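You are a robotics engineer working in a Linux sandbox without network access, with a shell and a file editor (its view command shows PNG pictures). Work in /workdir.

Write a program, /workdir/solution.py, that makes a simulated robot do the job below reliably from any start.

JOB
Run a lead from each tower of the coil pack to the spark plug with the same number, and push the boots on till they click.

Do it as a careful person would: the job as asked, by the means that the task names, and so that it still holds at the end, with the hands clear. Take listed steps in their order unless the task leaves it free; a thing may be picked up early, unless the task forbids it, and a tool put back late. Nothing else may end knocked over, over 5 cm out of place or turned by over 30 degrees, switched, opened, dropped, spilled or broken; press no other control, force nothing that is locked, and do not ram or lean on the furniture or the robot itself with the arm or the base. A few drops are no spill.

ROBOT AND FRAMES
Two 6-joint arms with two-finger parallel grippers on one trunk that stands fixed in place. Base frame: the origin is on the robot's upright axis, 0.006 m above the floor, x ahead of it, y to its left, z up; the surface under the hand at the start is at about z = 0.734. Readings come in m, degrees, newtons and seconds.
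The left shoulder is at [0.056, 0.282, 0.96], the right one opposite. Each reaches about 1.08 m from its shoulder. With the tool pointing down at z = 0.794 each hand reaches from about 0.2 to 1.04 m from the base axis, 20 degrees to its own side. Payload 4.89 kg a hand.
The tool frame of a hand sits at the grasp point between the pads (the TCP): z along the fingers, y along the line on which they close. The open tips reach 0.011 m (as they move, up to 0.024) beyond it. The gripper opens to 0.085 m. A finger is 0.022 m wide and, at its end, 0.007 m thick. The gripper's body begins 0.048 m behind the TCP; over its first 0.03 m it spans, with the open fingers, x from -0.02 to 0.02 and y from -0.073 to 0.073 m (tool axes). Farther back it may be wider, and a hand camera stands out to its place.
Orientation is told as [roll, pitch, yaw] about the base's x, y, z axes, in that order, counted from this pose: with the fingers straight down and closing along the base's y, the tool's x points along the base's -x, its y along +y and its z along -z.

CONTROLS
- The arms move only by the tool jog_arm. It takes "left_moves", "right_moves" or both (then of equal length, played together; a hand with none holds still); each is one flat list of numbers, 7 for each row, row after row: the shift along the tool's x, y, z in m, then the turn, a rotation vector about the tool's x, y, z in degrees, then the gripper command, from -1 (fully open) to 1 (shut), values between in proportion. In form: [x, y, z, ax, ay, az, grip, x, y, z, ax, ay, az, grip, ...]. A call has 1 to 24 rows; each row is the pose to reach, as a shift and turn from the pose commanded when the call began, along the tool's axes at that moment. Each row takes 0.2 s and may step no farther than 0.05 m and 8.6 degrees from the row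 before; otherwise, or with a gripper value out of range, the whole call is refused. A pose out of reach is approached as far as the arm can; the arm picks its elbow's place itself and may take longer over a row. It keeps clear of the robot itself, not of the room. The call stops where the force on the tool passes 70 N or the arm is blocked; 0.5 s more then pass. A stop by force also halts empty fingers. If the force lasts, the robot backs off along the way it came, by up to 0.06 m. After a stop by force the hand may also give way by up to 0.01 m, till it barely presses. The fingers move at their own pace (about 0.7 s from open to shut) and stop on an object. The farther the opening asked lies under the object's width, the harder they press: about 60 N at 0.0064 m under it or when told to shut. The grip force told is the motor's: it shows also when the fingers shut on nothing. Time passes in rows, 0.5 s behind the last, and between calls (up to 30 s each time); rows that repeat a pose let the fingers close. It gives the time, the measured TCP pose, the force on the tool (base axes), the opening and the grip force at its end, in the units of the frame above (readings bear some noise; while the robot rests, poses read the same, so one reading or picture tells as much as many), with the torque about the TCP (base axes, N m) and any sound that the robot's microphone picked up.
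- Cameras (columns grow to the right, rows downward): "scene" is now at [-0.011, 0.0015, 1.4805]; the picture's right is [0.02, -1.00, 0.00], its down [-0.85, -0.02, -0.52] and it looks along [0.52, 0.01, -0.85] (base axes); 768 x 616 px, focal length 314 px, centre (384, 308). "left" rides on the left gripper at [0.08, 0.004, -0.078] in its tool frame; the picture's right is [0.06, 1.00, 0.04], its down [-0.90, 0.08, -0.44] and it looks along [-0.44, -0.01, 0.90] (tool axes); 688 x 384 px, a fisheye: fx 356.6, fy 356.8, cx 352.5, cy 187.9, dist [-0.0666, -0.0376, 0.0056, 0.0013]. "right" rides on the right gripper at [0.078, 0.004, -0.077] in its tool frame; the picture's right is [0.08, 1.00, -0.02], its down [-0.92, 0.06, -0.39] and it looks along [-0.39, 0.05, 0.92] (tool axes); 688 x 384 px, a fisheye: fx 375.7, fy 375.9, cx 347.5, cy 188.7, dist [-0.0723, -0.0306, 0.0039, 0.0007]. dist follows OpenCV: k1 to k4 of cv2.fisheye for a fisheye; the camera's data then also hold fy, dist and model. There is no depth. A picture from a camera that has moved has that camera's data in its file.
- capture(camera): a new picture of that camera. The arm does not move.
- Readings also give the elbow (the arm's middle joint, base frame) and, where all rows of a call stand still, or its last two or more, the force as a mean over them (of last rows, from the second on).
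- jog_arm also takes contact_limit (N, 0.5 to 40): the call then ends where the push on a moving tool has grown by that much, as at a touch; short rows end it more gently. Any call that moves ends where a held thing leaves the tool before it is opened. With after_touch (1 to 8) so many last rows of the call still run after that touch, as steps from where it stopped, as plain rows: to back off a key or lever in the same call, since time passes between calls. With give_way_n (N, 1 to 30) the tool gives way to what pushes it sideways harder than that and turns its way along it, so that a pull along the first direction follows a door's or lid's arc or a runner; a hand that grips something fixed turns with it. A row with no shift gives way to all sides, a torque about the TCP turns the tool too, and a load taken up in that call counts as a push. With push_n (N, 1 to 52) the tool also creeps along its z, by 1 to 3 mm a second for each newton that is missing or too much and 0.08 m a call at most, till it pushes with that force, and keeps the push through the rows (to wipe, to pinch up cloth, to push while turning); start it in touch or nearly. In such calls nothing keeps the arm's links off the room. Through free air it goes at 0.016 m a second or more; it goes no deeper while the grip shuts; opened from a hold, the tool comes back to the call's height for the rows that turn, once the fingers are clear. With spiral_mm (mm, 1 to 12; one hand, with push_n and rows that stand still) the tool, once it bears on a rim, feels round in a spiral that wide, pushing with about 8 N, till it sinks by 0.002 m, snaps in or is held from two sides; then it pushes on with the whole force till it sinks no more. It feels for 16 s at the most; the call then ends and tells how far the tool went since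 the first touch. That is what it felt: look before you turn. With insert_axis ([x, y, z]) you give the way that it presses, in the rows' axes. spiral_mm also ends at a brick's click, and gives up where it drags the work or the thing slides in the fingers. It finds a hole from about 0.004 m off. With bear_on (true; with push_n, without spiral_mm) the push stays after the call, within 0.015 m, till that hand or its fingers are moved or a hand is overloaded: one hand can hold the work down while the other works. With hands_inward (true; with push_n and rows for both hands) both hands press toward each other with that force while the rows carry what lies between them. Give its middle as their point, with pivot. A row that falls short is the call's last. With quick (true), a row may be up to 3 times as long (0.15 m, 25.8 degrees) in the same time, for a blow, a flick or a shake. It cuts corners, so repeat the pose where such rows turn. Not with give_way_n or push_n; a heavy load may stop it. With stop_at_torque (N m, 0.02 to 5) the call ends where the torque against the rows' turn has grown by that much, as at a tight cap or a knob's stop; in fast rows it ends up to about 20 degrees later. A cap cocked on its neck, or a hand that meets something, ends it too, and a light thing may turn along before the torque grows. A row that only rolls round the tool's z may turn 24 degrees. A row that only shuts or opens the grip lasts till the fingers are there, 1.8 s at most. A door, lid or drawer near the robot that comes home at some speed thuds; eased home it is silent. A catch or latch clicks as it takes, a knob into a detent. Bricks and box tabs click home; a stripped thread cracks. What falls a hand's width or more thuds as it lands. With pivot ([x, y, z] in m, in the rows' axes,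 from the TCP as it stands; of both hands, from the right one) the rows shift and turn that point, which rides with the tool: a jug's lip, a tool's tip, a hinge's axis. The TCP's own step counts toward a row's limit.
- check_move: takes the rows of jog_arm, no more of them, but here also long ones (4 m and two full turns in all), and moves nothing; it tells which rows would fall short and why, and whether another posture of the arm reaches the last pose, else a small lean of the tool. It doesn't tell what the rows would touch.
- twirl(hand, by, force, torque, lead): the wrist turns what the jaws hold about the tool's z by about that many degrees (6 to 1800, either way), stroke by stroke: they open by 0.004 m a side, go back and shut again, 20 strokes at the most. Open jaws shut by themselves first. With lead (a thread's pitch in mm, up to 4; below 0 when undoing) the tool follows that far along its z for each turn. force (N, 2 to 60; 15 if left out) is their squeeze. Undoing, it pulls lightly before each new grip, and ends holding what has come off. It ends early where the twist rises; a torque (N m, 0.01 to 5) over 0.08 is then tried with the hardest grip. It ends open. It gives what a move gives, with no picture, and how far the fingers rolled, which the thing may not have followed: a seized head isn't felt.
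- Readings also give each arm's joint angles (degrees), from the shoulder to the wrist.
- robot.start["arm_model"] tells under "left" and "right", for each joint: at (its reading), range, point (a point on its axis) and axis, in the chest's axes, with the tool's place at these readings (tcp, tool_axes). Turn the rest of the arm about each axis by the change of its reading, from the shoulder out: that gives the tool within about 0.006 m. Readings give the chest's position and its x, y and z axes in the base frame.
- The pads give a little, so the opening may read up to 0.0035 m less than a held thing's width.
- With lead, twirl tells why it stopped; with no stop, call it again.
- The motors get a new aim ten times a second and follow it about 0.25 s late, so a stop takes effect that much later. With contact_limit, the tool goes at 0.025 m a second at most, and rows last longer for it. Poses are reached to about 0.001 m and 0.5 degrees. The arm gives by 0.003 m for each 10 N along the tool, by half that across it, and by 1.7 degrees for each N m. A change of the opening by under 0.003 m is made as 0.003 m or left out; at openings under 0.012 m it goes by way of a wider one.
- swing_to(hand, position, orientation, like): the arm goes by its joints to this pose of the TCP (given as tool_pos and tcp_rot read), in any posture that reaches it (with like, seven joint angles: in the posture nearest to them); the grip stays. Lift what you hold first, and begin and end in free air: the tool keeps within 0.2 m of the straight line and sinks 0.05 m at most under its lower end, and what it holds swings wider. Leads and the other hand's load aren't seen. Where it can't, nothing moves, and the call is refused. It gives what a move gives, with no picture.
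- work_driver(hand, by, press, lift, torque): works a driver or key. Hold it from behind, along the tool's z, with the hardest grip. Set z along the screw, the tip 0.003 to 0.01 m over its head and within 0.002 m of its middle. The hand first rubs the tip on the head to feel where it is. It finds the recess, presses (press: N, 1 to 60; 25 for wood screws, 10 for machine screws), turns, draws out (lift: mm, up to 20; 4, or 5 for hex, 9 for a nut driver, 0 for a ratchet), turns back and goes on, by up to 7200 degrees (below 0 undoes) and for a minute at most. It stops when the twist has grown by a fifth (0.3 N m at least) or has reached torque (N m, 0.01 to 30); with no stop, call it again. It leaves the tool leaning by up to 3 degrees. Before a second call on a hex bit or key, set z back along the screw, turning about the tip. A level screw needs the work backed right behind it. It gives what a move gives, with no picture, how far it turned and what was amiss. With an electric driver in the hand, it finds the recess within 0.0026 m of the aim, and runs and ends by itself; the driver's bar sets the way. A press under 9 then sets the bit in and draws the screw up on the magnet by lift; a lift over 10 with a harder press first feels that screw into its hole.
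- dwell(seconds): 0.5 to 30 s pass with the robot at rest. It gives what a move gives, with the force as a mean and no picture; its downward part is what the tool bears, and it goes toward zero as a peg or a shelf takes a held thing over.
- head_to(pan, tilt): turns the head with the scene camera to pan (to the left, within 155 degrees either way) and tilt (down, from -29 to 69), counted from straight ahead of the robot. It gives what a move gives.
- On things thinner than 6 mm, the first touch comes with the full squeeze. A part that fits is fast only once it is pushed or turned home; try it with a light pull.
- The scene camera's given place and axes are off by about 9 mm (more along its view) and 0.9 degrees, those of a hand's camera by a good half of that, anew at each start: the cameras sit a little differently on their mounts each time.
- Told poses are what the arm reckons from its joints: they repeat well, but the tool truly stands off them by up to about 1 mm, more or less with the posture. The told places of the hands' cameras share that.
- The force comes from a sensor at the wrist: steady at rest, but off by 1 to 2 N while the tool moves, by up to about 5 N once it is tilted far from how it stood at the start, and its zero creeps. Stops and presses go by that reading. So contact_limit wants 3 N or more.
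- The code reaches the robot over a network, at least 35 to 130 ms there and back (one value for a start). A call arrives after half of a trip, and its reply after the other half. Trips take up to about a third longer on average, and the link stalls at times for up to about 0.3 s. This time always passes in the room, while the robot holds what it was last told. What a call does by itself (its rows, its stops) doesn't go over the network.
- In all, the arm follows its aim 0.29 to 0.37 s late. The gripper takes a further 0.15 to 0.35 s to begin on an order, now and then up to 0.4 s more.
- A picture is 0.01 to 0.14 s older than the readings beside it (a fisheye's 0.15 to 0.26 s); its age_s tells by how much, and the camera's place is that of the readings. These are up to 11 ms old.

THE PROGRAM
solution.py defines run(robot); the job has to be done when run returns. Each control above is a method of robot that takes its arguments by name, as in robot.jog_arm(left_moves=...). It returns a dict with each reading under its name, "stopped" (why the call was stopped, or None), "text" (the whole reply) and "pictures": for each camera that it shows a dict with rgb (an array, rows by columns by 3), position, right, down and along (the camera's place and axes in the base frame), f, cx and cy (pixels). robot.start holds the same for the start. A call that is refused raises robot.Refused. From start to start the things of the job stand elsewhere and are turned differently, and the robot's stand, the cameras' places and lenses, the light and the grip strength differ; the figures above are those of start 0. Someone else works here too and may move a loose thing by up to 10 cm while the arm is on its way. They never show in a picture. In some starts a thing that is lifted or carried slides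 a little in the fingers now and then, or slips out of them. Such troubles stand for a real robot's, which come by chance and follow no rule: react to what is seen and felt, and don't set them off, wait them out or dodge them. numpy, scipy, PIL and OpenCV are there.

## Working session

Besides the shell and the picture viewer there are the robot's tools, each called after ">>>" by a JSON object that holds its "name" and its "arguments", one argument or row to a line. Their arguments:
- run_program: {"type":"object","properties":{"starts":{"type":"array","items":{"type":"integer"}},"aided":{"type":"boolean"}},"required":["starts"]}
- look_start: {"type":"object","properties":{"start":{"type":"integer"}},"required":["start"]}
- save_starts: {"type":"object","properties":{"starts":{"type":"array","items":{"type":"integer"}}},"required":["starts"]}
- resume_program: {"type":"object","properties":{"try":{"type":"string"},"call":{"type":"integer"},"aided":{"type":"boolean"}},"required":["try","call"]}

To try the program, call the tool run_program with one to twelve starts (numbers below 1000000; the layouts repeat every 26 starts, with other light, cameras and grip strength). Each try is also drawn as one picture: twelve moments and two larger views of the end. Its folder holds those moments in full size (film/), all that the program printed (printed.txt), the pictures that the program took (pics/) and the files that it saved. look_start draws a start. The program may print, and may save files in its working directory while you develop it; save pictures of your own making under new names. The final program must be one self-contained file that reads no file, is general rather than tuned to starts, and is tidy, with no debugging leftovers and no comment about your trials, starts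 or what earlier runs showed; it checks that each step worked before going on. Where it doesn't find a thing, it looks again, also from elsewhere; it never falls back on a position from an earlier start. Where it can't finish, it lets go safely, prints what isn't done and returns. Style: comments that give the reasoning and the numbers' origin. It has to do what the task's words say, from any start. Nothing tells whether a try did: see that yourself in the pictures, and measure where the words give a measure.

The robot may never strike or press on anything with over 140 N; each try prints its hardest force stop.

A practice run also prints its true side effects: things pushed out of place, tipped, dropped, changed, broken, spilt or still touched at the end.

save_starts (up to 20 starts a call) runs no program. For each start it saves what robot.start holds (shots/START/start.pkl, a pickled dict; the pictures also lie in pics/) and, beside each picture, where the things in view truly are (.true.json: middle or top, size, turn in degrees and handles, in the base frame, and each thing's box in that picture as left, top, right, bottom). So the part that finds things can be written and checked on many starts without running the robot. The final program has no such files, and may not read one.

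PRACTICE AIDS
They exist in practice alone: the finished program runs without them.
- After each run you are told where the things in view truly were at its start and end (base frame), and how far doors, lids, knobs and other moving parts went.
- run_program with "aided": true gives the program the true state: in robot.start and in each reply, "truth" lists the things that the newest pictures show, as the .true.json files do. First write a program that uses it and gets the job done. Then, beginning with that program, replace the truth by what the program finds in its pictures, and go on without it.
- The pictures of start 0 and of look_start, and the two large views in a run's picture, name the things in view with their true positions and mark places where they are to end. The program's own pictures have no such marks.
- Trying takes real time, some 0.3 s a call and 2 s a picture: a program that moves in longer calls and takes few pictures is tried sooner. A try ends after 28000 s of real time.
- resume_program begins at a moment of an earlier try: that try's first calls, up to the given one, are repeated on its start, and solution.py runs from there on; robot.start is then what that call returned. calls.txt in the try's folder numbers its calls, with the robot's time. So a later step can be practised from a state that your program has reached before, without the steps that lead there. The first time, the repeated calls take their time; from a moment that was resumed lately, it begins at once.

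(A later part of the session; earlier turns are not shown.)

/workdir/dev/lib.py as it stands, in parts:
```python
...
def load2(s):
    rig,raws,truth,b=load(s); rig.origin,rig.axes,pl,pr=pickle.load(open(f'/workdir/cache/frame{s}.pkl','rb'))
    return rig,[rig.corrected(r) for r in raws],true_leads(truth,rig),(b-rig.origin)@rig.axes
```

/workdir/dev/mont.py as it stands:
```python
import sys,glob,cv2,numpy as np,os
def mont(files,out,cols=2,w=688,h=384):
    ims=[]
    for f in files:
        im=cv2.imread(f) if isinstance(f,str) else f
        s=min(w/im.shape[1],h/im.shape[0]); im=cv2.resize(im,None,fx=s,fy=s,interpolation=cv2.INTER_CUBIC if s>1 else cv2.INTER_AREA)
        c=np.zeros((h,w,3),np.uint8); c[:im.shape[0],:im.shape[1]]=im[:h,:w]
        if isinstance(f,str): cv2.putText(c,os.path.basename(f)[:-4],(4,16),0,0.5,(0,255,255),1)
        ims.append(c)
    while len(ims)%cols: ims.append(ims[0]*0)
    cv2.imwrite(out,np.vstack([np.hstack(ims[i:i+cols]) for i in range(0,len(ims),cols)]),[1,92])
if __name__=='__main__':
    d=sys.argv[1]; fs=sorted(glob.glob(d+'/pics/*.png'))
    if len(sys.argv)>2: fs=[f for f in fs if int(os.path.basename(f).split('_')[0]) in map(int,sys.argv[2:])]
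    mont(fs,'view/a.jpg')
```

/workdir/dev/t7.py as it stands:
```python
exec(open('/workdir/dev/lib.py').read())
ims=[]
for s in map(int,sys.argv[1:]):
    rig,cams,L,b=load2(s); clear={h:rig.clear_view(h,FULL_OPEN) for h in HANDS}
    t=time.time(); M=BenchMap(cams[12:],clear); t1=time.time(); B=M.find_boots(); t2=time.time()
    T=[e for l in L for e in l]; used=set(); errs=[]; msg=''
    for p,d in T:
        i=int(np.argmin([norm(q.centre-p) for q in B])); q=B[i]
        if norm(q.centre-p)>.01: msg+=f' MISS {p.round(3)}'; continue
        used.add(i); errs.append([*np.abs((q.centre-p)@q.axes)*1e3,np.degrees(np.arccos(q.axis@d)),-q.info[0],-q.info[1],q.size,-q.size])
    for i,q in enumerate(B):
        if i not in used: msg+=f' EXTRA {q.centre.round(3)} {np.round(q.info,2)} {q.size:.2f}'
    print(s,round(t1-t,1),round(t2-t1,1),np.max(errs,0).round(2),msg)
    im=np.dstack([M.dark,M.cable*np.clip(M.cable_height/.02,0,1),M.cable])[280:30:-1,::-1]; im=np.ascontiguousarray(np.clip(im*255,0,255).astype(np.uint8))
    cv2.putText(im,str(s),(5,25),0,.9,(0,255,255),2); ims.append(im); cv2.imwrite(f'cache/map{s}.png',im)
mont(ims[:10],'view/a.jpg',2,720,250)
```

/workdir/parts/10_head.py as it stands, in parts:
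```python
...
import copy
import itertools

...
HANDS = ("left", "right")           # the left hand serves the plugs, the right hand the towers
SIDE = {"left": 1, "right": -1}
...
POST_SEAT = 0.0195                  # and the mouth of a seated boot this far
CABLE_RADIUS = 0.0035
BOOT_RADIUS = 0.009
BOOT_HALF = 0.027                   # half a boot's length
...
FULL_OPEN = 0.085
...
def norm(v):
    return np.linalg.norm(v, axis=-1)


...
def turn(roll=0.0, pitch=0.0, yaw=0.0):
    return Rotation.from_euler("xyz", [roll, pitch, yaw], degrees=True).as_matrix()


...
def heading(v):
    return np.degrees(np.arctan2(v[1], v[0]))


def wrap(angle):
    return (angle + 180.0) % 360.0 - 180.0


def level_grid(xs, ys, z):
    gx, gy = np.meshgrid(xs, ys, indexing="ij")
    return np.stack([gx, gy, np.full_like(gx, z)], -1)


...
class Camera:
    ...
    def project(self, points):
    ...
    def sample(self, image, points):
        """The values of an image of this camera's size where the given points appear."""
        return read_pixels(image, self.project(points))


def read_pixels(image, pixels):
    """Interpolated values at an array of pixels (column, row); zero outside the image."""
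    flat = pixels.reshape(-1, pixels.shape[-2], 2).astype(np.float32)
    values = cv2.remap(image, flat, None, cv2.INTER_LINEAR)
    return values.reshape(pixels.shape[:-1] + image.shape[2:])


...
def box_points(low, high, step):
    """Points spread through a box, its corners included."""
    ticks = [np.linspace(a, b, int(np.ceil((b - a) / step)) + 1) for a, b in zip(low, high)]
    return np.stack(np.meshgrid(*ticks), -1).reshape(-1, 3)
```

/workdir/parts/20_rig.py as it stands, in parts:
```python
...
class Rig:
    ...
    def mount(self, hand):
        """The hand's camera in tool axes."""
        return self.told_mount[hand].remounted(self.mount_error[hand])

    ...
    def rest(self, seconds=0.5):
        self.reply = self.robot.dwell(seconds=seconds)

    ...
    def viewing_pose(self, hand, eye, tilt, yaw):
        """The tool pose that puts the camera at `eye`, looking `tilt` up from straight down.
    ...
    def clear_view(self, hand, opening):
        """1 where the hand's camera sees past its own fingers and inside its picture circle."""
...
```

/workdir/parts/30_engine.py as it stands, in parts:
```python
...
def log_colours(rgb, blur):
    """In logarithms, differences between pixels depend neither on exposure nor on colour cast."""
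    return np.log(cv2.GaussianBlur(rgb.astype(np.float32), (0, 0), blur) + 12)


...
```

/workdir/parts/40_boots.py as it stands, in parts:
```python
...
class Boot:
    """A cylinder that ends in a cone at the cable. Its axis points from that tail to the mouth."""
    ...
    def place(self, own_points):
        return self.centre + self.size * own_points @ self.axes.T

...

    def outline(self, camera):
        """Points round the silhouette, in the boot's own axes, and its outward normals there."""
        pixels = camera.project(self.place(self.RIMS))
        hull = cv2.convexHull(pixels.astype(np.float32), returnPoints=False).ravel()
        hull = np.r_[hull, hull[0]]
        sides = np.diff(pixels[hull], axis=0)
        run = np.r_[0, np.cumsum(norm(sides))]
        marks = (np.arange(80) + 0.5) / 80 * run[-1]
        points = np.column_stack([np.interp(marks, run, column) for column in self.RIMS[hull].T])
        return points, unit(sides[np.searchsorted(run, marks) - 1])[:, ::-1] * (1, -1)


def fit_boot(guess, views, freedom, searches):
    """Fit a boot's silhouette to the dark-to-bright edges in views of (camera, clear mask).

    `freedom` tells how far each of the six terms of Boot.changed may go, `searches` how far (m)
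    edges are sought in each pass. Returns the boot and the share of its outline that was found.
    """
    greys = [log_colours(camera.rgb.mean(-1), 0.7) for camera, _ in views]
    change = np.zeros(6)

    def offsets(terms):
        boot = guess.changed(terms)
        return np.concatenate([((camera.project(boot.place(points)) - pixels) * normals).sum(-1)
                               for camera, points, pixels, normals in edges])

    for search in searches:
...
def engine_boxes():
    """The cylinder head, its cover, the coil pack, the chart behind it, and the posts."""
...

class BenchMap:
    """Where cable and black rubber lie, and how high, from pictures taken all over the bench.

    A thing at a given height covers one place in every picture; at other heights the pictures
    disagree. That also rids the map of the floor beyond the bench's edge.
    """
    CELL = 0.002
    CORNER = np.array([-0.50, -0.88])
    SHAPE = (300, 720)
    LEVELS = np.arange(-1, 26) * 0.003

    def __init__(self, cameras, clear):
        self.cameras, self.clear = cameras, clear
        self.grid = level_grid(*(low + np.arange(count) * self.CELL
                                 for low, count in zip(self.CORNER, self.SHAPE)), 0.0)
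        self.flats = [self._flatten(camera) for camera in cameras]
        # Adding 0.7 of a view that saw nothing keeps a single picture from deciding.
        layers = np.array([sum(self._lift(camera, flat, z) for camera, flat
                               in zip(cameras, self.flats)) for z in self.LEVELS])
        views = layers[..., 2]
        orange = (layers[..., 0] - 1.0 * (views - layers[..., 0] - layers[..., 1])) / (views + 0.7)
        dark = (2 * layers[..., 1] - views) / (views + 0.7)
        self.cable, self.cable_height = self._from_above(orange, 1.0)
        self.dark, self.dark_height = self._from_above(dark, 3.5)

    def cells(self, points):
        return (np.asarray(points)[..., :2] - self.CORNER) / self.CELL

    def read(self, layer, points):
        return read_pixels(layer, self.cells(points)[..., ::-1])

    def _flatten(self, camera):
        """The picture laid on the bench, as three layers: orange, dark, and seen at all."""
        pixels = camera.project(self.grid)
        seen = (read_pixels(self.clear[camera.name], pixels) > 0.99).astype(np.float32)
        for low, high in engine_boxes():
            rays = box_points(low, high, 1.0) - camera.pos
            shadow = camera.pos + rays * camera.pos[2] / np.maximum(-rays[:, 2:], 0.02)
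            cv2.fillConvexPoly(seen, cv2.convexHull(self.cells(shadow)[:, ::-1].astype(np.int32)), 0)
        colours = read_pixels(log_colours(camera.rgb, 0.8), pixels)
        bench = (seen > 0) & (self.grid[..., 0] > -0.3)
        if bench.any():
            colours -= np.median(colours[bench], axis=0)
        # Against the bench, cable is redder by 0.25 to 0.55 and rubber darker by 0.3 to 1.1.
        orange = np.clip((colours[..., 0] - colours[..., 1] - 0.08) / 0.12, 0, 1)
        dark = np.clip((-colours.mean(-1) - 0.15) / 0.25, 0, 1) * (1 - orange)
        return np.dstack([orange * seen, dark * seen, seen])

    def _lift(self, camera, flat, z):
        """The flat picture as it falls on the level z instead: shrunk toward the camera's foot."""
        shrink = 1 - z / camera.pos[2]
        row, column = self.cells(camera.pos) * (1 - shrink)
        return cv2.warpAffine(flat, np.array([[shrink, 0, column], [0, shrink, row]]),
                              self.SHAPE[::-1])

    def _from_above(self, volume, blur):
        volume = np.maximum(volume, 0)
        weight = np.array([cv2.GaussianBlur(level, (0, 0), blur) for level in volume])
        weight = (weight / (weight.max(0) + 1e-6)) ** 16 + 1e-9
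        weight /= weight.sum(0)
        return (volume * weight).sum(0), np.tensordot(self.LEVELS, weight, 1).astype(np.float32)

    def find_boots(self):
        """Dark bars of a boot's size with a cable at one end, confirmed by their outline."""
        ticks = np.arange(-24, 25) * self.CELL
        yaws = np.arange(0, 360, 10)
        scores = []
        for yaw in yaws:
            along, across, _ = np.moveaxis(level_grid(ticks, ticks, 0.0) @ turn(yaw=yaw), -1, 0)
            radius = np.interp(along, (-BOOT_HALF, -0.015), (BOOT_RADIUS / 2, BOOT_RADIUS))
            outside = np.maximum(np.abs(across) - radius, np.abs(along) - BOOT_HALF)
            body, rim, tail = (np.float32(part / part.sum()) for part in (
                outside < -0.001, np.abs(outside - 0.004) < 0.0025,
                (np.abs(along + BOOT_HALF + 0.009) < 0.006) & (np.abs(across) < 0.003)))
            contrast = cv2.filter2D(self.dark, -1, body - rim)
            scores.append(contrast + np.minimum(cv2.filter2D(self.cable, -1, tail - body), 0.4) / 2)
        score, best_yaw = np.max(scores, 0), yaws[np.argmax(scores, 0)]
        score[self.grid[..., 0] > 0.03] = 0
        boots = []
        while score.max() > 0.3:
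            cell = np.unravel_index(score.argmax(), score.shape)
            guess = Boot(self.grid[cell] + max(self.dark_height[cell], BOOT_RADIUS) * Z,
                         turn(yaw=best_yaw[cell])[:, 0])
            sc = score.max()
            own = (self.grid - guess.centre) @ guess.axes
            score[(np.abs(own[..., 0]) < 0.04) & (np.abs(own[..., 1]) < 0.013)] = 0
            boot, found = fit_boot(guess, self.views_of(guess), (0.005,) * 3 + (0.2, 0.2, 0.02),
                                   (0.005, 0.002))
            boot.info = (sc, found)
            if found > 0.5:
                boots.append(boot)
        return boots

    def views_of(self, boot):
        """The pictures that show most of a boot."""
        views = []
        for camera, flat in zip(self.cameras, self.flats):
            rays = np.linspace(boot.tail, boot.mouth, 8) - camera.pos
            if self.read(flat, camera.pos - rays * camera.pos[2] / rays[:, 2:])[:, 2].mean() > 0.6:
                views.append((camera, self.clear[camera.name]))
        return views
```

View /workdir/view/a.jpg

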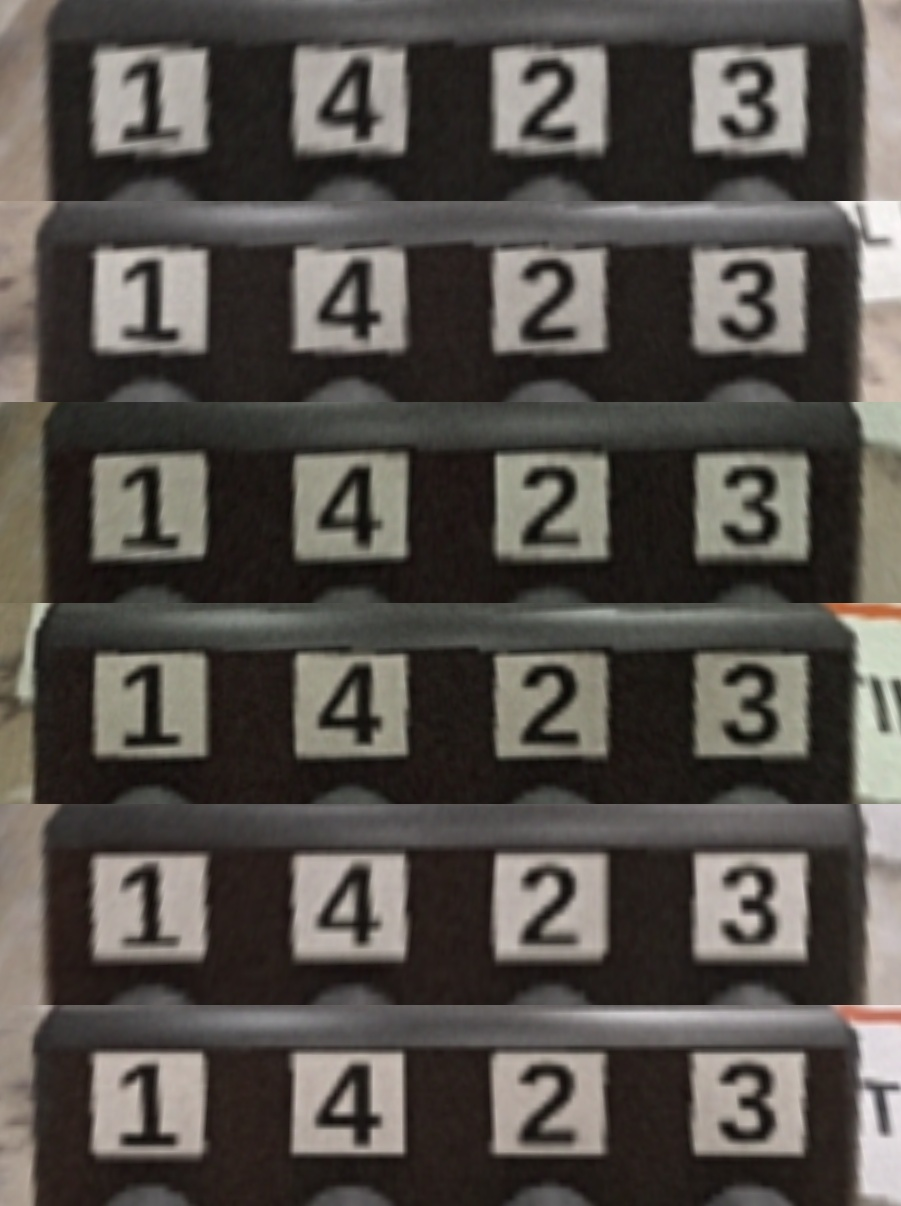

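```bash
cd /workdir && python3 - <<'EOF'
p='parts/40_boots.py'; s=open(p).read()
s=s.replace('''    greys = [log_colours(camera.rgb.mean''','''    if not views:
        return guess, 0.0
    greys = [log_colours(camera.rgb.mean''')
open(p,'w').write(s)
EOF
python3 dev/t7.py 0 3 4 5 8 9 12 14 18 23 2>&1 | tail -20
```

```text
0 2.1 4.3 [ 1.3   0.78  0.56  2.2  -0.62 -0.94  0.97 -0.95] 
3 1.9 4.3 [ 0.81  0.63  0.33  1.85 -0.59 -0.88  0.97 -0.96]  EXTRA [ 0.009 -0.42   0.01 ] [0.51 0.86] 0.97 EXTRA [ 0.024 -0.288  0.017] [0.44 0.51] 1.04 EXTRA [ 0.013 -0.396  0.003] [0.36 0.52] 0.98
4 1.9 4.0 [ 1.04  0.91  5.08  4.96 -0.78 -0.94  0.96 -0.93]  MISS [-0.027 -0.096  0.008]
5 1.8 5.2 [ 2.45  0.94  1.3   2.52 -0.47 -0.61  0.99 -0.96]  EXTRA [-0.251 -0.309  0.014] [0.43 0.57] 1.00
8 1.9 4.6 [ 1.22  0.62  0.65  1.68 -0.67 -0.88  0.96 -0.95] 
9 1.8 6.4 [ 0.87  0.7   0.38  3.7  -0.41 -0.72  1.   -0.96]  EXTRA [-0.362  0.427  0.076] [0.55 0.58] 1.00 EXTRA [-0.382  0.442  0.067] [0.42 0.52] 1.00 EXTRA [-0.009 -0.134  0.021] [0.37 0.59] 0.93 EXTRA [-0.477 -0.715 -0.003] [0.33 0.52] 1.00 EXTRA [-0.363  0.275  0.045] [0.3  0.54] 1.33
12 1.8 4.4 [ 1.75  0.77  1.44  2.64 -0.31 -0.75  0.96 -0.94]  EXTRA [-0.189  0.493  0.011] [0.57 0.52] 1.00 EXTRA [-0.018 -0.234  0.015] [0.48 0.58] 0.92 EXTRA [-0.191  0.457  0.049] [0.39 0.57] 1.01
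14 1.8 4.5 [ 0.85  1.74  1.01  1.48 -0.62 -0.89  0.99 -0.98]  MISS [-0.223 -0.339  0.01 ] MISS [-0.035  0.057  0.01 ] EXTRA [-0.091 -0.809 -0.006] [0.45 0.68] 0.98
18 1.9 5.6 [ 1.35  1.27  0.94  2.61 -0.33 -0.86  0.98 -0.98]  EXTRA [ 0.009 -0.21   0.009] [0.53 0.83] 0.98 EXTRA [-0.05   0.159  0.011] [0.35 0.94] 0.98
23 1.9 5.2 [ 0.69  0.79  0.5   1.53 -0.71 -0.9   0.96 -0.94] 
```

View /workdir/view/a.jpg

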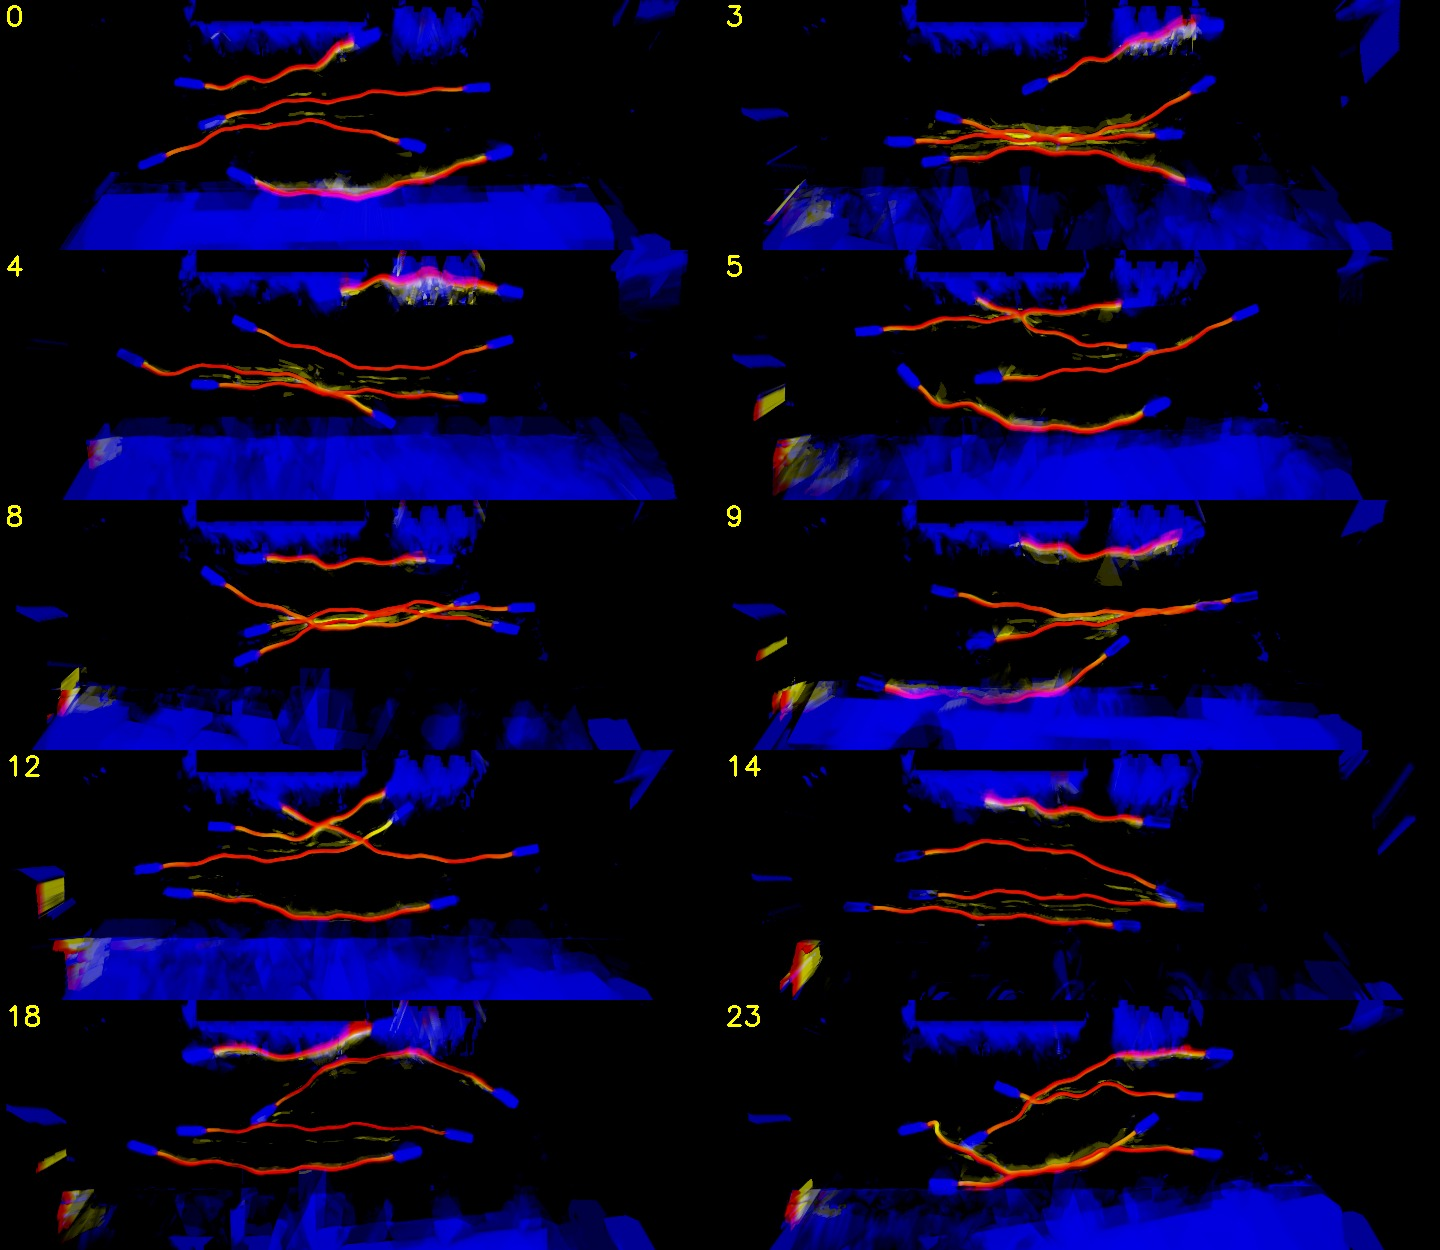

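```bash
cd /workdir && python3 - <<'EOF'
p='parts/40_boots.py'; s=open(p).read()
i=s.index('class BenchMap:')
s=s[:i]+'''class BenchMap:
    """Where cable and boots lie, and how high, from pictures taken all over the bench.

    At its true height a thing covers one place in every picture; at other heights the pictures
    disagree. That also rids the map of the floor beyond the bench's edge.
    """
    CELL = 0.002
    CORNER = np.array([-0.50, -0.88])
    SHAPE = (300, 720)
    LEVELS = np.arange(-1, 28) * 0.003

    def __init__(self, cameras, clear):
        self.cameras, self.clear = cameras, clear
        self.grid = level_grid(*(low + np.arange(count) * self.CELL
                                 for low, count in zip(self.CORNER, self.SHAPE)), 0.0)
        self.flats = [self._flatten(camera) for camera in cameras]
        sums = np.array([sum(self._lift(camera, flat, z) for camera, flat
                             in zip(cameras, self.flats)) for z in self.LEVELS])
        views = sums[..., 2] + 0.1
        self.grey = sums[..., 1] / views
        # A single picture must not decide, so it counts for a third.
        orange = np.maximum(sums[..., 0], 0) / views * np.clip(views / 1.5 - 0.4, 0, 1)
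        self.cable, self.height = self._from_above(orange)

    def cells(self, points):
        return (np.asarray(points)[..., :2] - self.CORNER) / self.CELL

    def read(self, layer, points):
        return read_pixels(layer, self.cells(points)[..., ::-1])

    def cable_points(self):
        return (self.grid + self.height[..., None] * Z)[self.cable > 0.5]

    def _flatten(self, camera):
        """The picture laid on the bench, as layers: its vote for cable, its grey, what it sees."""
        pixels = camera.project(self.grid)
        seen = (read_pixels(self.clear[camera.name], pixels) > 0.99).astype(np.float32)
        for low, high in engine_boxes():
            rays = box_points(low, high, 1.0) - camera.pos
            shadow = camera.pos + rays * camera.pos[2] / np.maximum(-rays[:, 2:], 0.02)
            cv2.fillConvexPoly(seen, cv2.convexHull(self.cells(shadow)[:, ::-1].astype(np.int32)), 0)
        colours = read_pixels(log_colours(camera.rgb, 0.8), pixels)
        bench = (seen > 0) & (self.grid[..., 0] > -0.3)
        if bench.any():
            colours -= np.median(colours[bench], axis=0)
        # Against the bench, cable is redder by 0.25 to 0.55 and a boot darker by 0.3 to 1.1.
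        # Orange votes for cable and bare bench against it; a boot, which may hide it, abstains.
        grey = np.clip(colours.mean(-1), -1.2, 0.1)
        orange = np.clip((colours[..., 0] - colours[..., 1] - 0.1) / 0.12, 0, 1)
        bare = np.clip((grey + 0.6) / 0.3, 0.3, 1) * (1 - orange)
        return np.dstack([orange - bare, grey * (1 - orange), np.ones_like(seen)]) * seen[..., None]

    def _lift(self, camera, flat, z, back=False):
        """A flat picture as it falls on the level z instead: shrunk toward the camera's foot."""
        shrink = (1 - z / camera.pos[2]) ** (-1 if back else 1)
        row, column = self.cells(camera.pos) * (1 - shrink)
        return cv2.warpAffine(flat, np.array([[shrink, 0, column], [0, shrink, row]]),
                              self.SHAPE[::-1])

    def _from_above(self, orange):
        """Cable and its height as maps.

        Sight lines to different cables also meet in empty air. So a place counts only if, from
        some camera, no likelier place lies on its sight line; the bench's level wins a tie.
        """
        likely = np.array([cv2.GaussianBlur(level, (0, 0), 1.0) * float(1 - 2 * abs(z - 0.003))
                           for level, z in zip(orange, self.LEVELS)])
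        rival = np.ones_like(likely)
        for camera, flat in zip(self.cameras, self.flats):
            best = np.max([self._lift(camera, level, z, back=True)
                           for level, z in zip(likely, self.LEVELS)], 0)
            unexplained = (1 - best) * (flat[..., 0] > 0)
            rival = np.minimum(rival, [1 - self._lift(camera, unexplained, z) for z in self.LEVELS])
        orange = orange * np.clip(2 - (rival - likely) / 0.1, 0, 1)
        weight = (likely / (likely.max(0) + 1e-6)) ** 16 * (orange + 0.01) + 1e-9
        weight /= weight.sum(0)
        return (orange * weight).sum(0), np.tensordot(self.LEVELS, weight, 1).astype(np.float32)

    def find_boots(self):
        """Dark bars of a boot's size that continue a cable, confirmed by their outlines."""
        tails = self.cable_points()
        tails[:, 2] = np.maximum(tails[:, 2], BOOT_RADIUS)
        body = level_grid(np.arange(0.014, 0.053, 0.006), [-0.006, 0.006], 0.0).reshape(-1, 3)
        rim = np.r_[body * (1, 2.2, 1), level_grid([0.06], [-0.006, 0.0, 0.006], 0.0)[0]]
        body = np.r_[body, np.outer([0.005, 0.008, 0.011, 0.05], X)]
        guesses = []
        for yaw in range(0, 360, 10):
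            axes = turn(yaw=yaw)
            ends = tails[(self.read(self.cable, tails - 0.006 * axes[:, 0]) > 0.4)
                         & (self.read(self.cable, tails + 0.016 * axes[:, 0]) < 0.5)]
            contrast = self._grey_at(ends, rim @ axes.T) - self._grey_at(ends, body @ axes.T)
            guesses += [(value, *(end + (BOOT_HALF + 0.001) * axes[:, 0]), *axes[:, 0])
                        for value, end in zip(contrast, ends) if value > 0.2]
        guesses = np.reshape(sorted(guesses, reverse=True), (-1, 7))
        fits = []
        while len(guesses) and len(fits) < 40:
            guess = Boot(guesses[0, 1:4], guesses[0, 4:])
            fits.append(fit_boot(guess, self.views_of(guess), (0.004,) * 3 + (0.2, 0.2, 0.01),
                                 (0.005, 0.002)))
            fits[-1][0].info = (guesses[0, 0], fits[-1][1])
            guesses = guesses[~(guess.covers(guesses[:, 1:4]) & (guesses[:, 4:] @ guess.axis > 0))]
        boots = []
        for boot, found in sorted(fits, key=lambda fit: -fit[1]):
            if found > 0.5 and not any(other.covers(boot.centre) for other in boots):
                boots.append(boot)
        return boots

    def _grey_at(self, places, offsets):
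        points = places[:, None] + offsets
        level = np.interp(points[..., 2], self.LEVELS, np.arange(len(self.LEVELS)))
        return ndimage.map_coordinates(self.grey, [level, *np.moveaxis(self.cells(points), -1, 0)],
                                       order=1).mean(1)

    def views_of(self, boot):
        """The pictures that show most of a boot."""
        views = []
        for camera, flat in zip(self.cameras, self.flats):
            rays = np.linspace(boot.tail, boot.mouth, 8) - camera.pos
            if self.read(flat, camera.pos - rays * camera.pos[2] / rays[:, 2:])[:, 2].mean() > 0.6:
                views.append((camera, self.clear[camera.name]))
        return views


'''
s=s.replace('''    def outline(self, camera):''','''    def covers(self, centres):
        """Whether boots with these centres would take up this one's place."""
        own = (centres - self.centre) @ self.axes
        return np.all(np.abs(own) < (0.04, 0.013, 0.025), axis=-1)

    def outline(self, camera):''')
open(p,'w').write(s)
p='dev/t7.py'; s=open(p).read()
s=s.replace("np.dstack([M.dark,M.cable*np.clip(M.cable_height/.02,0,1),M.cable])","np.dstack([-M.grey[4],M.cable*np.clip(M.height/.02,0,1),M.cable])")
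open(p,'w').write(s)
EOF
python3 dev/t7.py 0 3 4 5 8 9 12 14 18 23 2>&1 | tail -20
```

```text
0 2.8 1.7 [ 1.27  0.76  0.55  2.3  -0.46 -0.93  0.97 -0.95]  EXTRA [-0.323 -0.153  0.   ] [0.26 0.65] 0.72
3 2.9 1.6 [ 0.8   0.66  0.26  2.09 -0.41 -0.89  0.98 -0.96]  EXTRA [ 0.019 -0.307  0.011] [0.42 0.52] 1.00
4 2.8 1.7 [ 1.03  0.76  1.1   1.78 -0.28 -0.88  0.95 -0.93]  MISS [-0.155  0.296  0.008] EXTRA [-0.156  0.299 -0.005] [0.68 0.94] 0.99 EXTRA [-0.006 -0.146  0.016] [0.5  0.55] 1.08 EXTRA [ 0.008 -0.266  0.015] [0.44 0.51] 1.01
5 2.7 1.0 [ 1.9   0.93  0.95  2.11 -0.32 -0.88  0.99 -0.98] 
8 2.7 1.1 [ 1.27  0.61  0.65  1.83 -0.52 -0.88  0.96 -0.95] 
9 2.8 1.5 [ 0.86  0.7   0.7   6.28 -0.31 -0.85  1.   -0.96]  MISS [-0.018 -0.017  0.009]
12 2.6 1.0 [ 1.68  0.72  1.09  2.7  -0.34 -0.76  0.96 -0.94] 
14 2.8 1.2 [ 0.83  1.74  1.01  1.55 -0.24 -0.84  1.   -0.98]  MISS [-0.035  0.057  0.01 ]
18 2.8 1.4 [ 1.28  1.3   0.95  2.78 -0.38 -0.88  0.99 -0.98]  EXTRA [-0.004 -0.118  0.016] [0.68 0.54] 0.94
23 2.7 1.2 [ 0.7   0.79  0.48  1.54 -0.4  -0.9   0.96 -0.95] 
```

View /workdir/view/a.jpg

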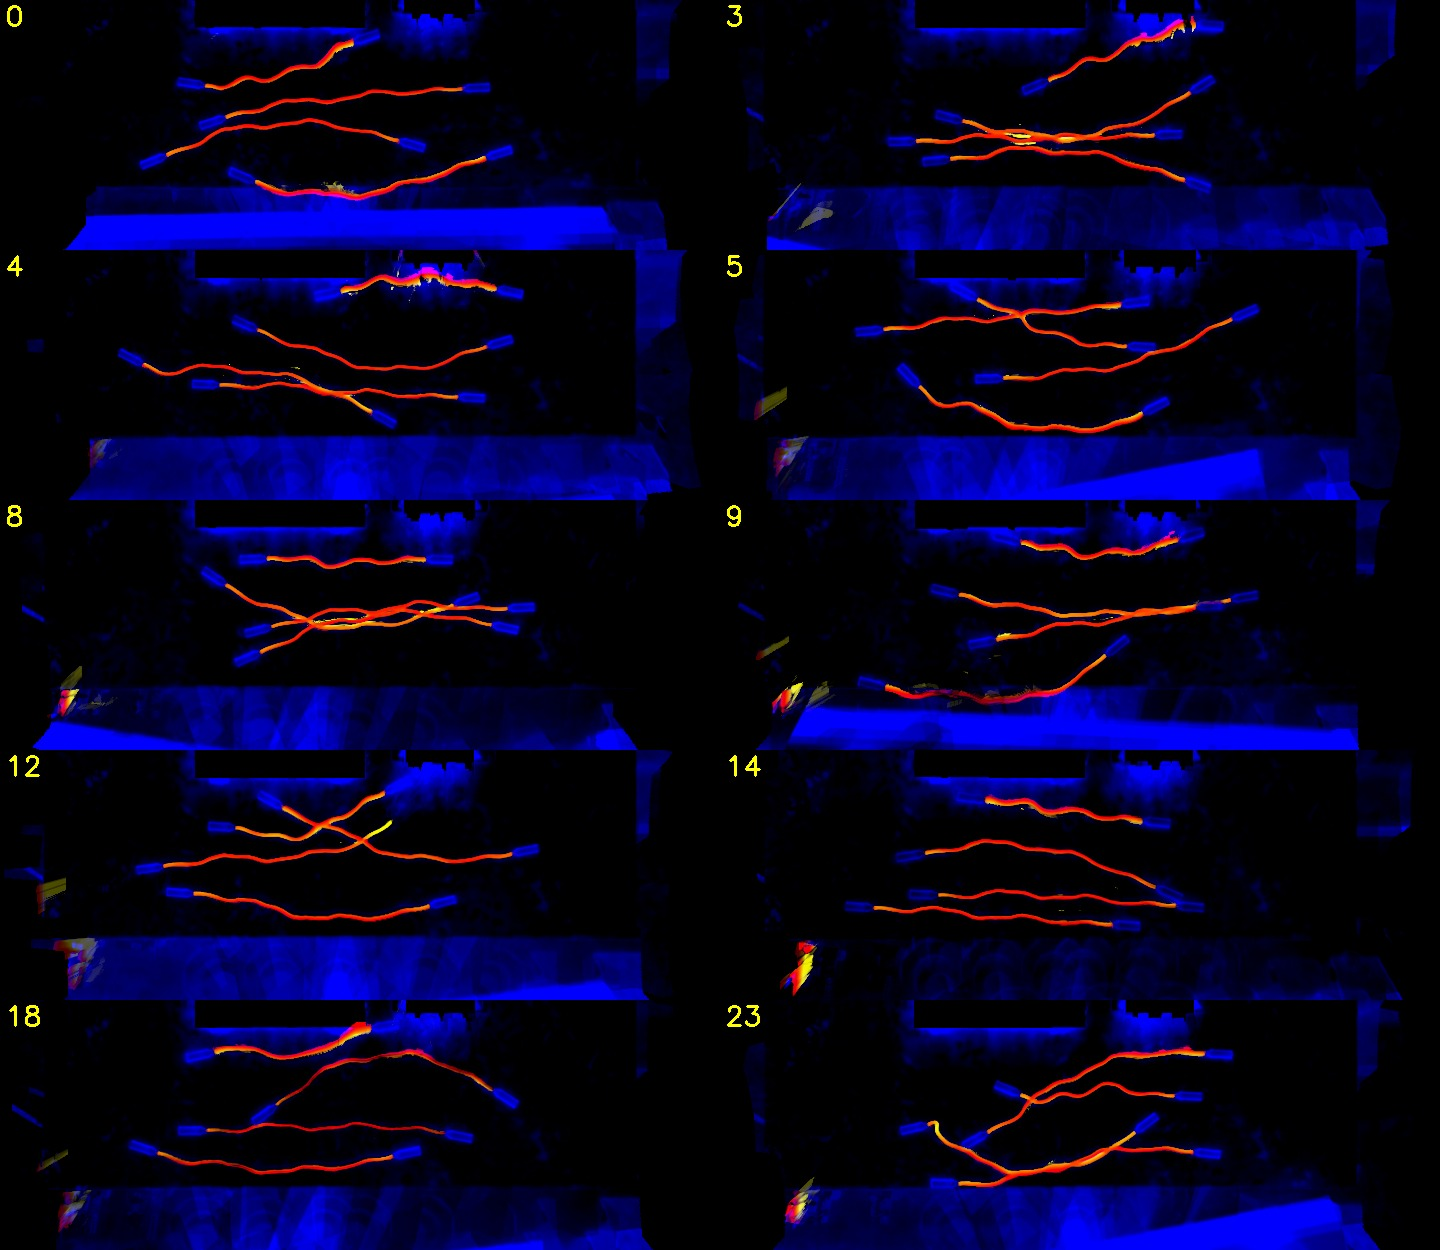

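```bash
cd /workdir && cat > dev/t8.py <<'EOF'
exec(open('/workdir/dev/lib.py').read())
for s in (0,4,5,7,11,13,14,18,22,24):
    rig,cams,L,b=load2(s); clear={h:rig.clear_view(h,FULL_OPEN) for h in HANDS}
    M=BenchMap(cams[12:],clear); m=(M.cable>.3).astype(np.uint8); g=M.grid
    on=(g[...,0]>-.31)&(g[...,0]<-.07)&(g[...,1]>-.7)&(g[...,1]<.35)
    core=(cv2.erode(m,np.ones((3,3)))>0)&on; far=(cv2.dilate(m,np.ones((11,11)))==0)&on&(M.grey[4]>-.3)
    out=[]
    for c in cams[12:]:
        lc=log_colours(c.rgb,.8); A=[]
        for P in ((g+M.height[...,None]*Z)[core],g[far][::5]):
            px=c.project(P); A.append(read_pixels(lc,px)[read_pixels(clear[c.name],px)>.99])
        if len(A[0])<100: continue
        med=np.median(A[1],0); r=[]
        for w in (0,.3,.5):
            v=np.array([1,w-1,-w]); r+=[np.percentile((A[0]-med)@v,25),np.percentile((A[1]-med)@v,99.5)]
        out.append(r)
    out=np.array(out); print(s,np.percentile(out[:,::2],10,axis=0).round(2),np.percentile(out[:,1::2],80,axis=0).round(2))
def cover(rig,views,op):
    clear={h:rig.clear_view(h,op) for h in HANDS}; G=level_grid(np.array([-.03,-.1,-.17,-.24,-.31]),np.arange(.38,-.76,-.06),0.); an=[]
    for v in views:
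        for h in v:
            p,R=rig.viewing_pose(h,*v[h]); c=copy.copy(rig.mount(h)); c.pos=p+R@c.pos; c.axes=R@c.axes
            an.append(np.where(c.sample(clear[h],G)>.99,(G[...,0]-c.pos[0])/c.pos[2],np.nan))
    an=np.array(an); print(np.isfinite(an).sum(0)); print((np.nan_to_num(np.nanmax(an,0)-np.nanmin(an,0))*10).astype(int))
import warnings; warnings.simplefilter('ignore')
xs=(-.06,-.20,-.33,-.13,-.27)
for s in (14,):
    rig,cams,L,b=load2(s)
    cover(rig,[{'left':((xs[k%5],.32-.055*k,.33),5,90),'right':((xs[(k+4)%5],-.175-.055*k,.33),5,-90)} for k in range(9)],FULL_OPEN)
    cover(rig,[{h:((x,-.17+SIDE[h]*(.28+dy),.33),t,0) for h in HANDS} for x,t,dy in ((-.07,-8,.04),(-.13,2,-.05),(-.19,10,.08),(-.25,18,-.06),(-.31,25,.06),(-.37,32,-.03))],FULL_OPEN)
EOF
python3 dev/t8.py
```

```text
0 [0.27 0.37 0.44] [0.05 0.05 0.06]
4 [0.33 0.41 0.47] [0.04 0.05 0.06]
5 [0.38 0.41 0.43] [0.03 0.04 0.05]
7 [0.35 0.43 0.48] [0.04 0.04 0.05]
11 [0.21 0.28 0.32] [0.04 0.05 0.06]
13 [0.25 0.29 0.31] [0.03 0.05 0.06]
14 [0.27 0.3  0.31] [0.04 0.06 0.07]
18 [0.22 0.29 0.34] [0.05 0.06 0.07]
22 [0.27 0.36 0.42] [0.04 0.05 0.06]
24 [0.45 0.46 0.46] [0.04 0.06 0.07]
[[4 4 6 6 5 7 8 6 7 7 7 7 6 9 7 6 5 4 3 1]
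 [4 4 5 7 7 7 7 6 6 7 6 7 5 7 8 7 5 3 3 2]
 [3 5 5 6 7 6 6 6 6 7 6 7 6 8 8 5 5 4 3 2]
 [3 4 5 6 8 6 5 7 6 7 6 6 7 7 7 7 5 5 2 2]
 [3 4 5 6 7 8 6 7 6 7 6 6 8 8 7 7 4 4 3 2]]
[[8 8 8 8 8 8 8 8 8 8 8 8 8 8 8 8 8 8 8 0]
 [8 8 8 8 8 8 8 8 8 8 8 8 8 8 8 8 8 8 8 3]
 [4 8 8 8 8 8 8 8 8 8 8 8 8 8 8 8 8 8 8 3]
 [8 8 8 8 8 8 8 8 8 8 8 8 8 8 8 8 8 8 3 3]
 [8 8 8 8 8 8 8 8 8 8 8 8 8 8 8 8 8 8 8 3]]
[[ 5  3  5  5  7  8  8  8 10 11 12 12 11 10  9  8  7  7  6  6]
 [ 6  6  6  6  7  8 10 11 12 12 12 12 12 10  9  8  7  6  6  6]
 [ 6  6  6  6  6  8  9 11 12 12 12 12 11 10  8  7  6  6  6  6]
 [ 6  6  6  6  6  6  9 10 12 12 12 12 11  9  7  6  6  6  6  6]
 [ 6  6  6  6  6  6  6 10 10 12 12 11 10  7  6  6  6  6  6  6]]
[[6 6 6 7 7 7 7 7 8 8 8 8 8 8 8 8 8 8 8 8]
 [7 7 7 7 7 7 7 8 8 8 8 8 8 8 8 8 8 8 8 8]
 [7 7 7 7 7 7 7 8 8 8 8 8 8 8 8 8 8 8 8 8]
 [7 7 7 7 7 7 7 8 8 8 8 8 8 8 8 8 8 8 8 8]
 [7 7 7 7 7 7 7 8 8 8 8 8 8 8 8 8 8 8 8 8]]
```

```bash
cd /workdir && python3 - <<'EOF'
p='parts/40_boots.py'; s=open(p).read()
s=s.replace("cable is redder by 0.25 to 0.55","cable is redder by 0.3 to 0.5")
s=s.replace("(colours[..., 0] - colours[..., 1] - 0.1) / 0.12","(colours @ np.float32([1, -0.5, -0.5]) - 0.11) / 0.12")
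s=s.replace("if found > 0.5 and not any(other.covers(boot.centre) for other in boots):","""if found > 0.7 and abs(boot.size - 1) < 0.13 \\
                    and not any(other.covers(boot.centre) for other in boots):""")
open(p,'w').write(s)
EOF
cat > parts/45_leads.py <<'EOF'
class Lead:
    """A cable's course (points 5 mm apart) from left to right, and its boots (None if unseen)."""

    def __init__(self, course, boots):
        order = 1 if course[0, 1] > course[-1, 1] else -1
        run = np.r_[0, np.cumsum(norm(np.diff(course[::order, :2], axis=0)))]
        marks = np.linspace(0, run[-1], int(run[-1] / 0.005) + 2)
        self.course = np.column_stack([np.interp(marks, run, c) for c in course[::order].T])
        self.length = run[-1]
        self.boots = dict(zip(HANDS, boots[::order]))

    def misfit(self, covered, bench):
        """How unlike a real lead this is: by its length, by gaps in the cable, and by kinks."""
        gap = 0.005 * np.sum(bench.read(covered, self.course) < 0.3)
        stretch = np.min(np.abs(self.length - np.array(CABLE_LENGTHS)))
        ways = [-boot.axis for boot in [self.boots["left"]] if boot]
        ways += list(np.diff(self.course[::4], axis=0))
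        ways += [boot.axis for boot in [self.boots["right"]] if boot]
        bends = wrap(np.diff([heading(way) for way in ways]))
        self.info = (round(self.length, 3), round(gap, 3), round(np.sum((bends / 40) ** 2), 1))
        return 2 * np.log1p((stretch / 0.008) ** 2) + gap / 0.01 + np.sum((bends / 40) ** 2)


class Tracer:
    """Follows cables through the map as cheapest paths."""

    def __init__(self, bench, boots):
        self.bench = bench
        # A cable may run on unseen under a boot or under the engine.
        self.covered = np.maximum(cv2.GaussianBlur(bench.cable, (0, 0), 1.0),
                                  np.float32(0.35) * (bench.grid[..., 0] > 0))
        for boot in boots:
            self.covered = np.maximum(self.covered,
                                      np.float32(0.35) * boot.covers(bench.grid + boot.centre * Z))
        near = ndimage.distance_transform_edt(bench.cable < 0.5) * bench.CELL < 0.035
        self.points = bench.grid[near]
        self.on_cable = bench.cable[near] > 0.5
        self.tree = cKDTree(self.points)
        toll = 1 + 12 * (1 - self.covered[near]) ** 2
        a, b = self.tree.query_pairs(2.3 * bench.CELL, output_type="ndarray").T
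        self.graph = sparse.csr_matrix((norm(self.points[a] - self.points[b]) * (toll[a] + toll[b]),
                                        (a, b)), shape=(len(toll),) * 2)

    def _paths_from(self, point):
        return dijkstra(self.graph, directed=False, indices=self.tree.query(point * (1, 1, 0))[1],
                        return_predecessors=True)

    def course(self, start, end):
        before = self._paths_from(start)[1]
        nodes = [self.tree.query(end * (1, 1, 0))[1]]
        while before[nodes[-1]] >= 0:
            nodes.append(before[nodes[-1]])
        course = np.vstack([start, self.points[nodes[::-1]], end])
        heights = self.bench.read(self.bench.height * (self.bench.cable > 0.3), course)
        course[:, 2] = np.maximum(ndimage.median_filter(heights, 9), CABLE_RADIUS)
        return ndimage.gaussian_filter1d(course, 1.5, axis=0, mode="nearest")

    def stray(self, leads):
        """Which nodes lie on cable that none of these leads accounts for."""
        known = np.vstack([lead.course for lead in leads] + [X]) * (1, 1, 0)
        return self.on_cable & (cKDTree(known).query(self.points)[0] > 0.015) \
            & (self.points[:, 0] > -0.31) & (self.points[:, 1] < 0.4)

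    def farthest(self, start, among):
        costs = self._paths_from(start)[0]
        return self.points[np.argmax(np.where(among & (costs < 3), costs, -costs))]


def find_leads(bench, boots, finished, barred):
    """Pair the boots up into leads, so that all of them together fit the map best.

    `finished` holds pairs of boots that are known to be joined. `barred(a, b)` tells whether a
    pull has shown two boots not to be. Returns the finished leads and the others.
    """
    tracer = Tracer(bench, boots + [boot for pair in finished for boot in pair])
    fitted = [Lead(tracer.course(a.tail, b.tail), (a, b)) for a, b in finished]
    options = {}
    for a, b in itertools.combinations(boots, 2):
        if not barred(a, b):
            lead = Lead(tracer.course(a.tail, b.tail), (a, b))
            options[a, b] = (lead.misfit(tracer.covered, bench), lead)

    @functools.cache
    def best(rest):
        if not rest:
            return 0.0, []
        cost, leads = best(rest[1:])
        choices = [(cost + 10, leads)]      # the price of leaving a boot unpaired
        for other in rest[1:]:
            if (rest[0], other) in options:
                own_cost, lead = options[rest[0], other]
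                cost, leads = best(tuple(boot for boot in rest[1:] if boot is not other))
                choices.append((cost + own_cost, leads + [lead]))
        return min(choices, key=lambda choice: choice[0])

    leads = list(best(tuple(boots))[1])
    # Where a boot is hidden under the engine, its cable is followed as far as it shows.
    single = [boot for boot in boots if not any(boot in lead.boots.values() for lead in leads)]
    for boot in single + [None]:
        stray = tracer.stray(fitted + leads)
        if stray.sum() > 100 and len(fitted + leads) < 4:
            inmost = tracer.points[stray][np.argsort(tracer.points[stray, 1])[stray.sum() // 2]]
            start = boot.tail if boot else tracer.farthest(inmost, stray)
            lead = Lead(tracer.course(start, tracer.farthest(start, stray)), (boot, None))
            if lead.length > 0.1:
                leads.append(lead)
    return fitted, leads


EOF
sed -i 's/^import itertools/import functools\nimport itertools/; s/^CABLE_RADIUS = 0.0035/CABLE_LENGTHS = (0.325, 0.48)       # one lead is short, three are long\nCABLE_RADIUS = 0.0035/' parts/10_head.py
cat > dev/t9.py <<'EOF'
exec(open('/workdir/dev/lib.py').read())
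ims=[]
for s in map(int,sys.argv[1:]):
    rig,cams,L,b=load2(s); clear={h:rig.clear_view(h,FULL_OPEN) for h in HANDS}
    M=BenchMap(cams[12:],clear); B=M.find_boots(); t=time.time(); _,F=find_leads(M,B,[],lambda a,b:False)
    out=[]
    for l in F:
        ids=[[k for k,T in enumerate(L) for e in T if norm((e[0]-q.centre)[:2])<.01][:1] if q else None for q in l.boots.values()]
        out.append(('ok' if ids[0]==ids[1] else str(ids))+' '+' '.join(map(str,getattr(l,'info',[round(l.length,3)]))))
    print(s,len(B),round(time.time()-t,1),' | '.join(out))
    del M.flats,M.grey,M.cameras; pickle.dump((M.__dict__,[(q.centre,q.axis,q.size) for q in B]),open(f'cache/M{s}.pkl','wb'))
EOF
(OMP_NUM_THREADS=1 python3 dev/t9.py $(seq 0 12) > /tmp/a 2>&1 & OMP_NUM_THREADS=1 python3 dev/t9.py $(seq 13 25) > /tmp/b 2>&1; wait); cat /tmp/a /tmp/b
```

```text
0 8 0.5 ok 0.486 0.0 1.1 | ok 0.324 0.0 2.2 | ok 0.485 0.0 1.0 | ok 0.484 0.0 1.1
1 8 0.4 ok 0.327 0.0 1.9 | ok 0.485 0.0 1.0 | ok 0.485 0.0 1.1 | ok 0.484 0.0 1.1
2 8 0.6 ok 0.327 0.0 1.9 | ok 0.485 0.0 1.1 | ok 0.486 0.0 0.9 | ok 0.486 0.0 1.0
3 8 0.4 ok 0.326 0.0 1.7 | ok 0.486 0.0 1.4 | ok 0.485 0.0 1.2 | ok 0.484 0.0 1.2
4 8 0.5 ok 0.486 0.0 1.1 | ok 0.325 0.0 1.6 | ok 0.487 0.0 1.7 | ok 0.486 0.0 1.1
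5 8 0.6 ok 0.485 0.0 0.9 | ok 0.326 0.0 1.9 | ok 0.484 0.0 2.0 | ok 0.486 0.0 1.1
6 8 0.5 ok 0.484 0.0 1.2 | ok 0.482 0.0 0.5 | ok 0.327 0.0 1.7 | ok 0.48 0.0 2.0
7 8 0.6 ok 0.485 0.0 1.1 | ok 0.328 0.0 2.2 | ok 0.485 0.0 1.1 | ok 0.485 0.0 1.1
8 8 0.4 ok 0.487 0.0 1.5 | ok 0.489 0.0 1.8 | ok 0.49 0.0 1.7 | ok 0.327 0.0 1.5
9 7 0.4 ok 0.485 0.0 1.2 | ok 0.484 0.0 1.2 | ok 0.477 0.025 1.5 | [None, [3]] 0.326
10 8 0.6 ok 0.486 0.0 1.2 | ok 0.32 0.0 0.7 | ok 0.483 0.0 1.0 | ok 0.486 0.0 1.3
11 8 0.5 ok 0.485 0.0 2.1 | ok 0.326 0.0 1.6 | ok 0.485 0.0 1.2 | ok 0.484 0.0 0.9
12 8 0.6 ok 0.486 0.0 1.1 | ok 0.482 0.0 1.3 | ok 0.328 0.0 1.5 | ok 0.488 0.0 1.3
13 8 0.4 ok 0.484 0.0 1.1 | ok 0.486 0.0 1.2 | ok 0.327 0.0 2.0 | ok 0.485 0.0 1.0
14 7 0.5 ok 0.485 0.0 1.1 | ok 0.486 0.0 1.3 | ok 0.485 0.0 1.2 | [None, [3]] 0.26
15 8 0.6 ok 0.485 0.0 1.1 | ok 0.486 0.0 1.1 | ok 0.327 0.0 2.6 | ok 0.486 0.0 1.2
16 8 0.5 ok 0.484 0.0 1.5 | ok 0.484 0.0 1.0 | ok 0.487 0.0 1.1 | ok 0.326 0.0 2.0
17 8 0.5 ok 0.326 0.0 1.7 | ok 0.485 0.0 0.8 | ok 0.486 0.0 1.1 | ok 0.483 0.0 1.0
18 8 0.7 ok 0.331 0.0 0.8 | ok 0.486 0.0 1.1 | ok 0.485 0.0 1.1 | ok 0.486 0.0 1.2
19 8 0.4 ok 0.486 0.0 1.1 | ok 0.483 0.0 2.2 | ok 0.487 0.0 1.3 | ok 0.322 0.0 2.1
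20 8 0.5 ok 0.486 0.0 1.2 | ok 0.33 0.0 1.3 | ok 0.486 0.0 1.2 | ok 0.486 0.0 1.1
21 8 0.7 ok 0.329 0.0 2.0 | ok 0.485 0.0 1.1 | ok 0.485 0.0 1.0 | ok 0.485 0.0 1.2
22 8 0.6 ok 0.327 0.0 2.2 | ok 0.485 0.0 1.3 | ok 0.484 0.0 1.1 | ok 0.487 0.0 1.3
23 8 0.5 ok 0.486 0.0 1.2 | ok 0.486 0.0 1.1 | ok 0.47 0.0 3.5 | ok 0.328 0.0 2.7
24 8 0.6 ok 0.486 0.0 1.5 | ok 0.329 0.0 2.1 | ok 0.486 0.0 1.1 | ok 0.487 0.0 1.1
25 8 0.6 ok 0.329 0.0 1.4 | ok 0.486 0.0 1.1 | ok 0.486 0.0 1.2 | ok 0.487 0.0 1.3
```

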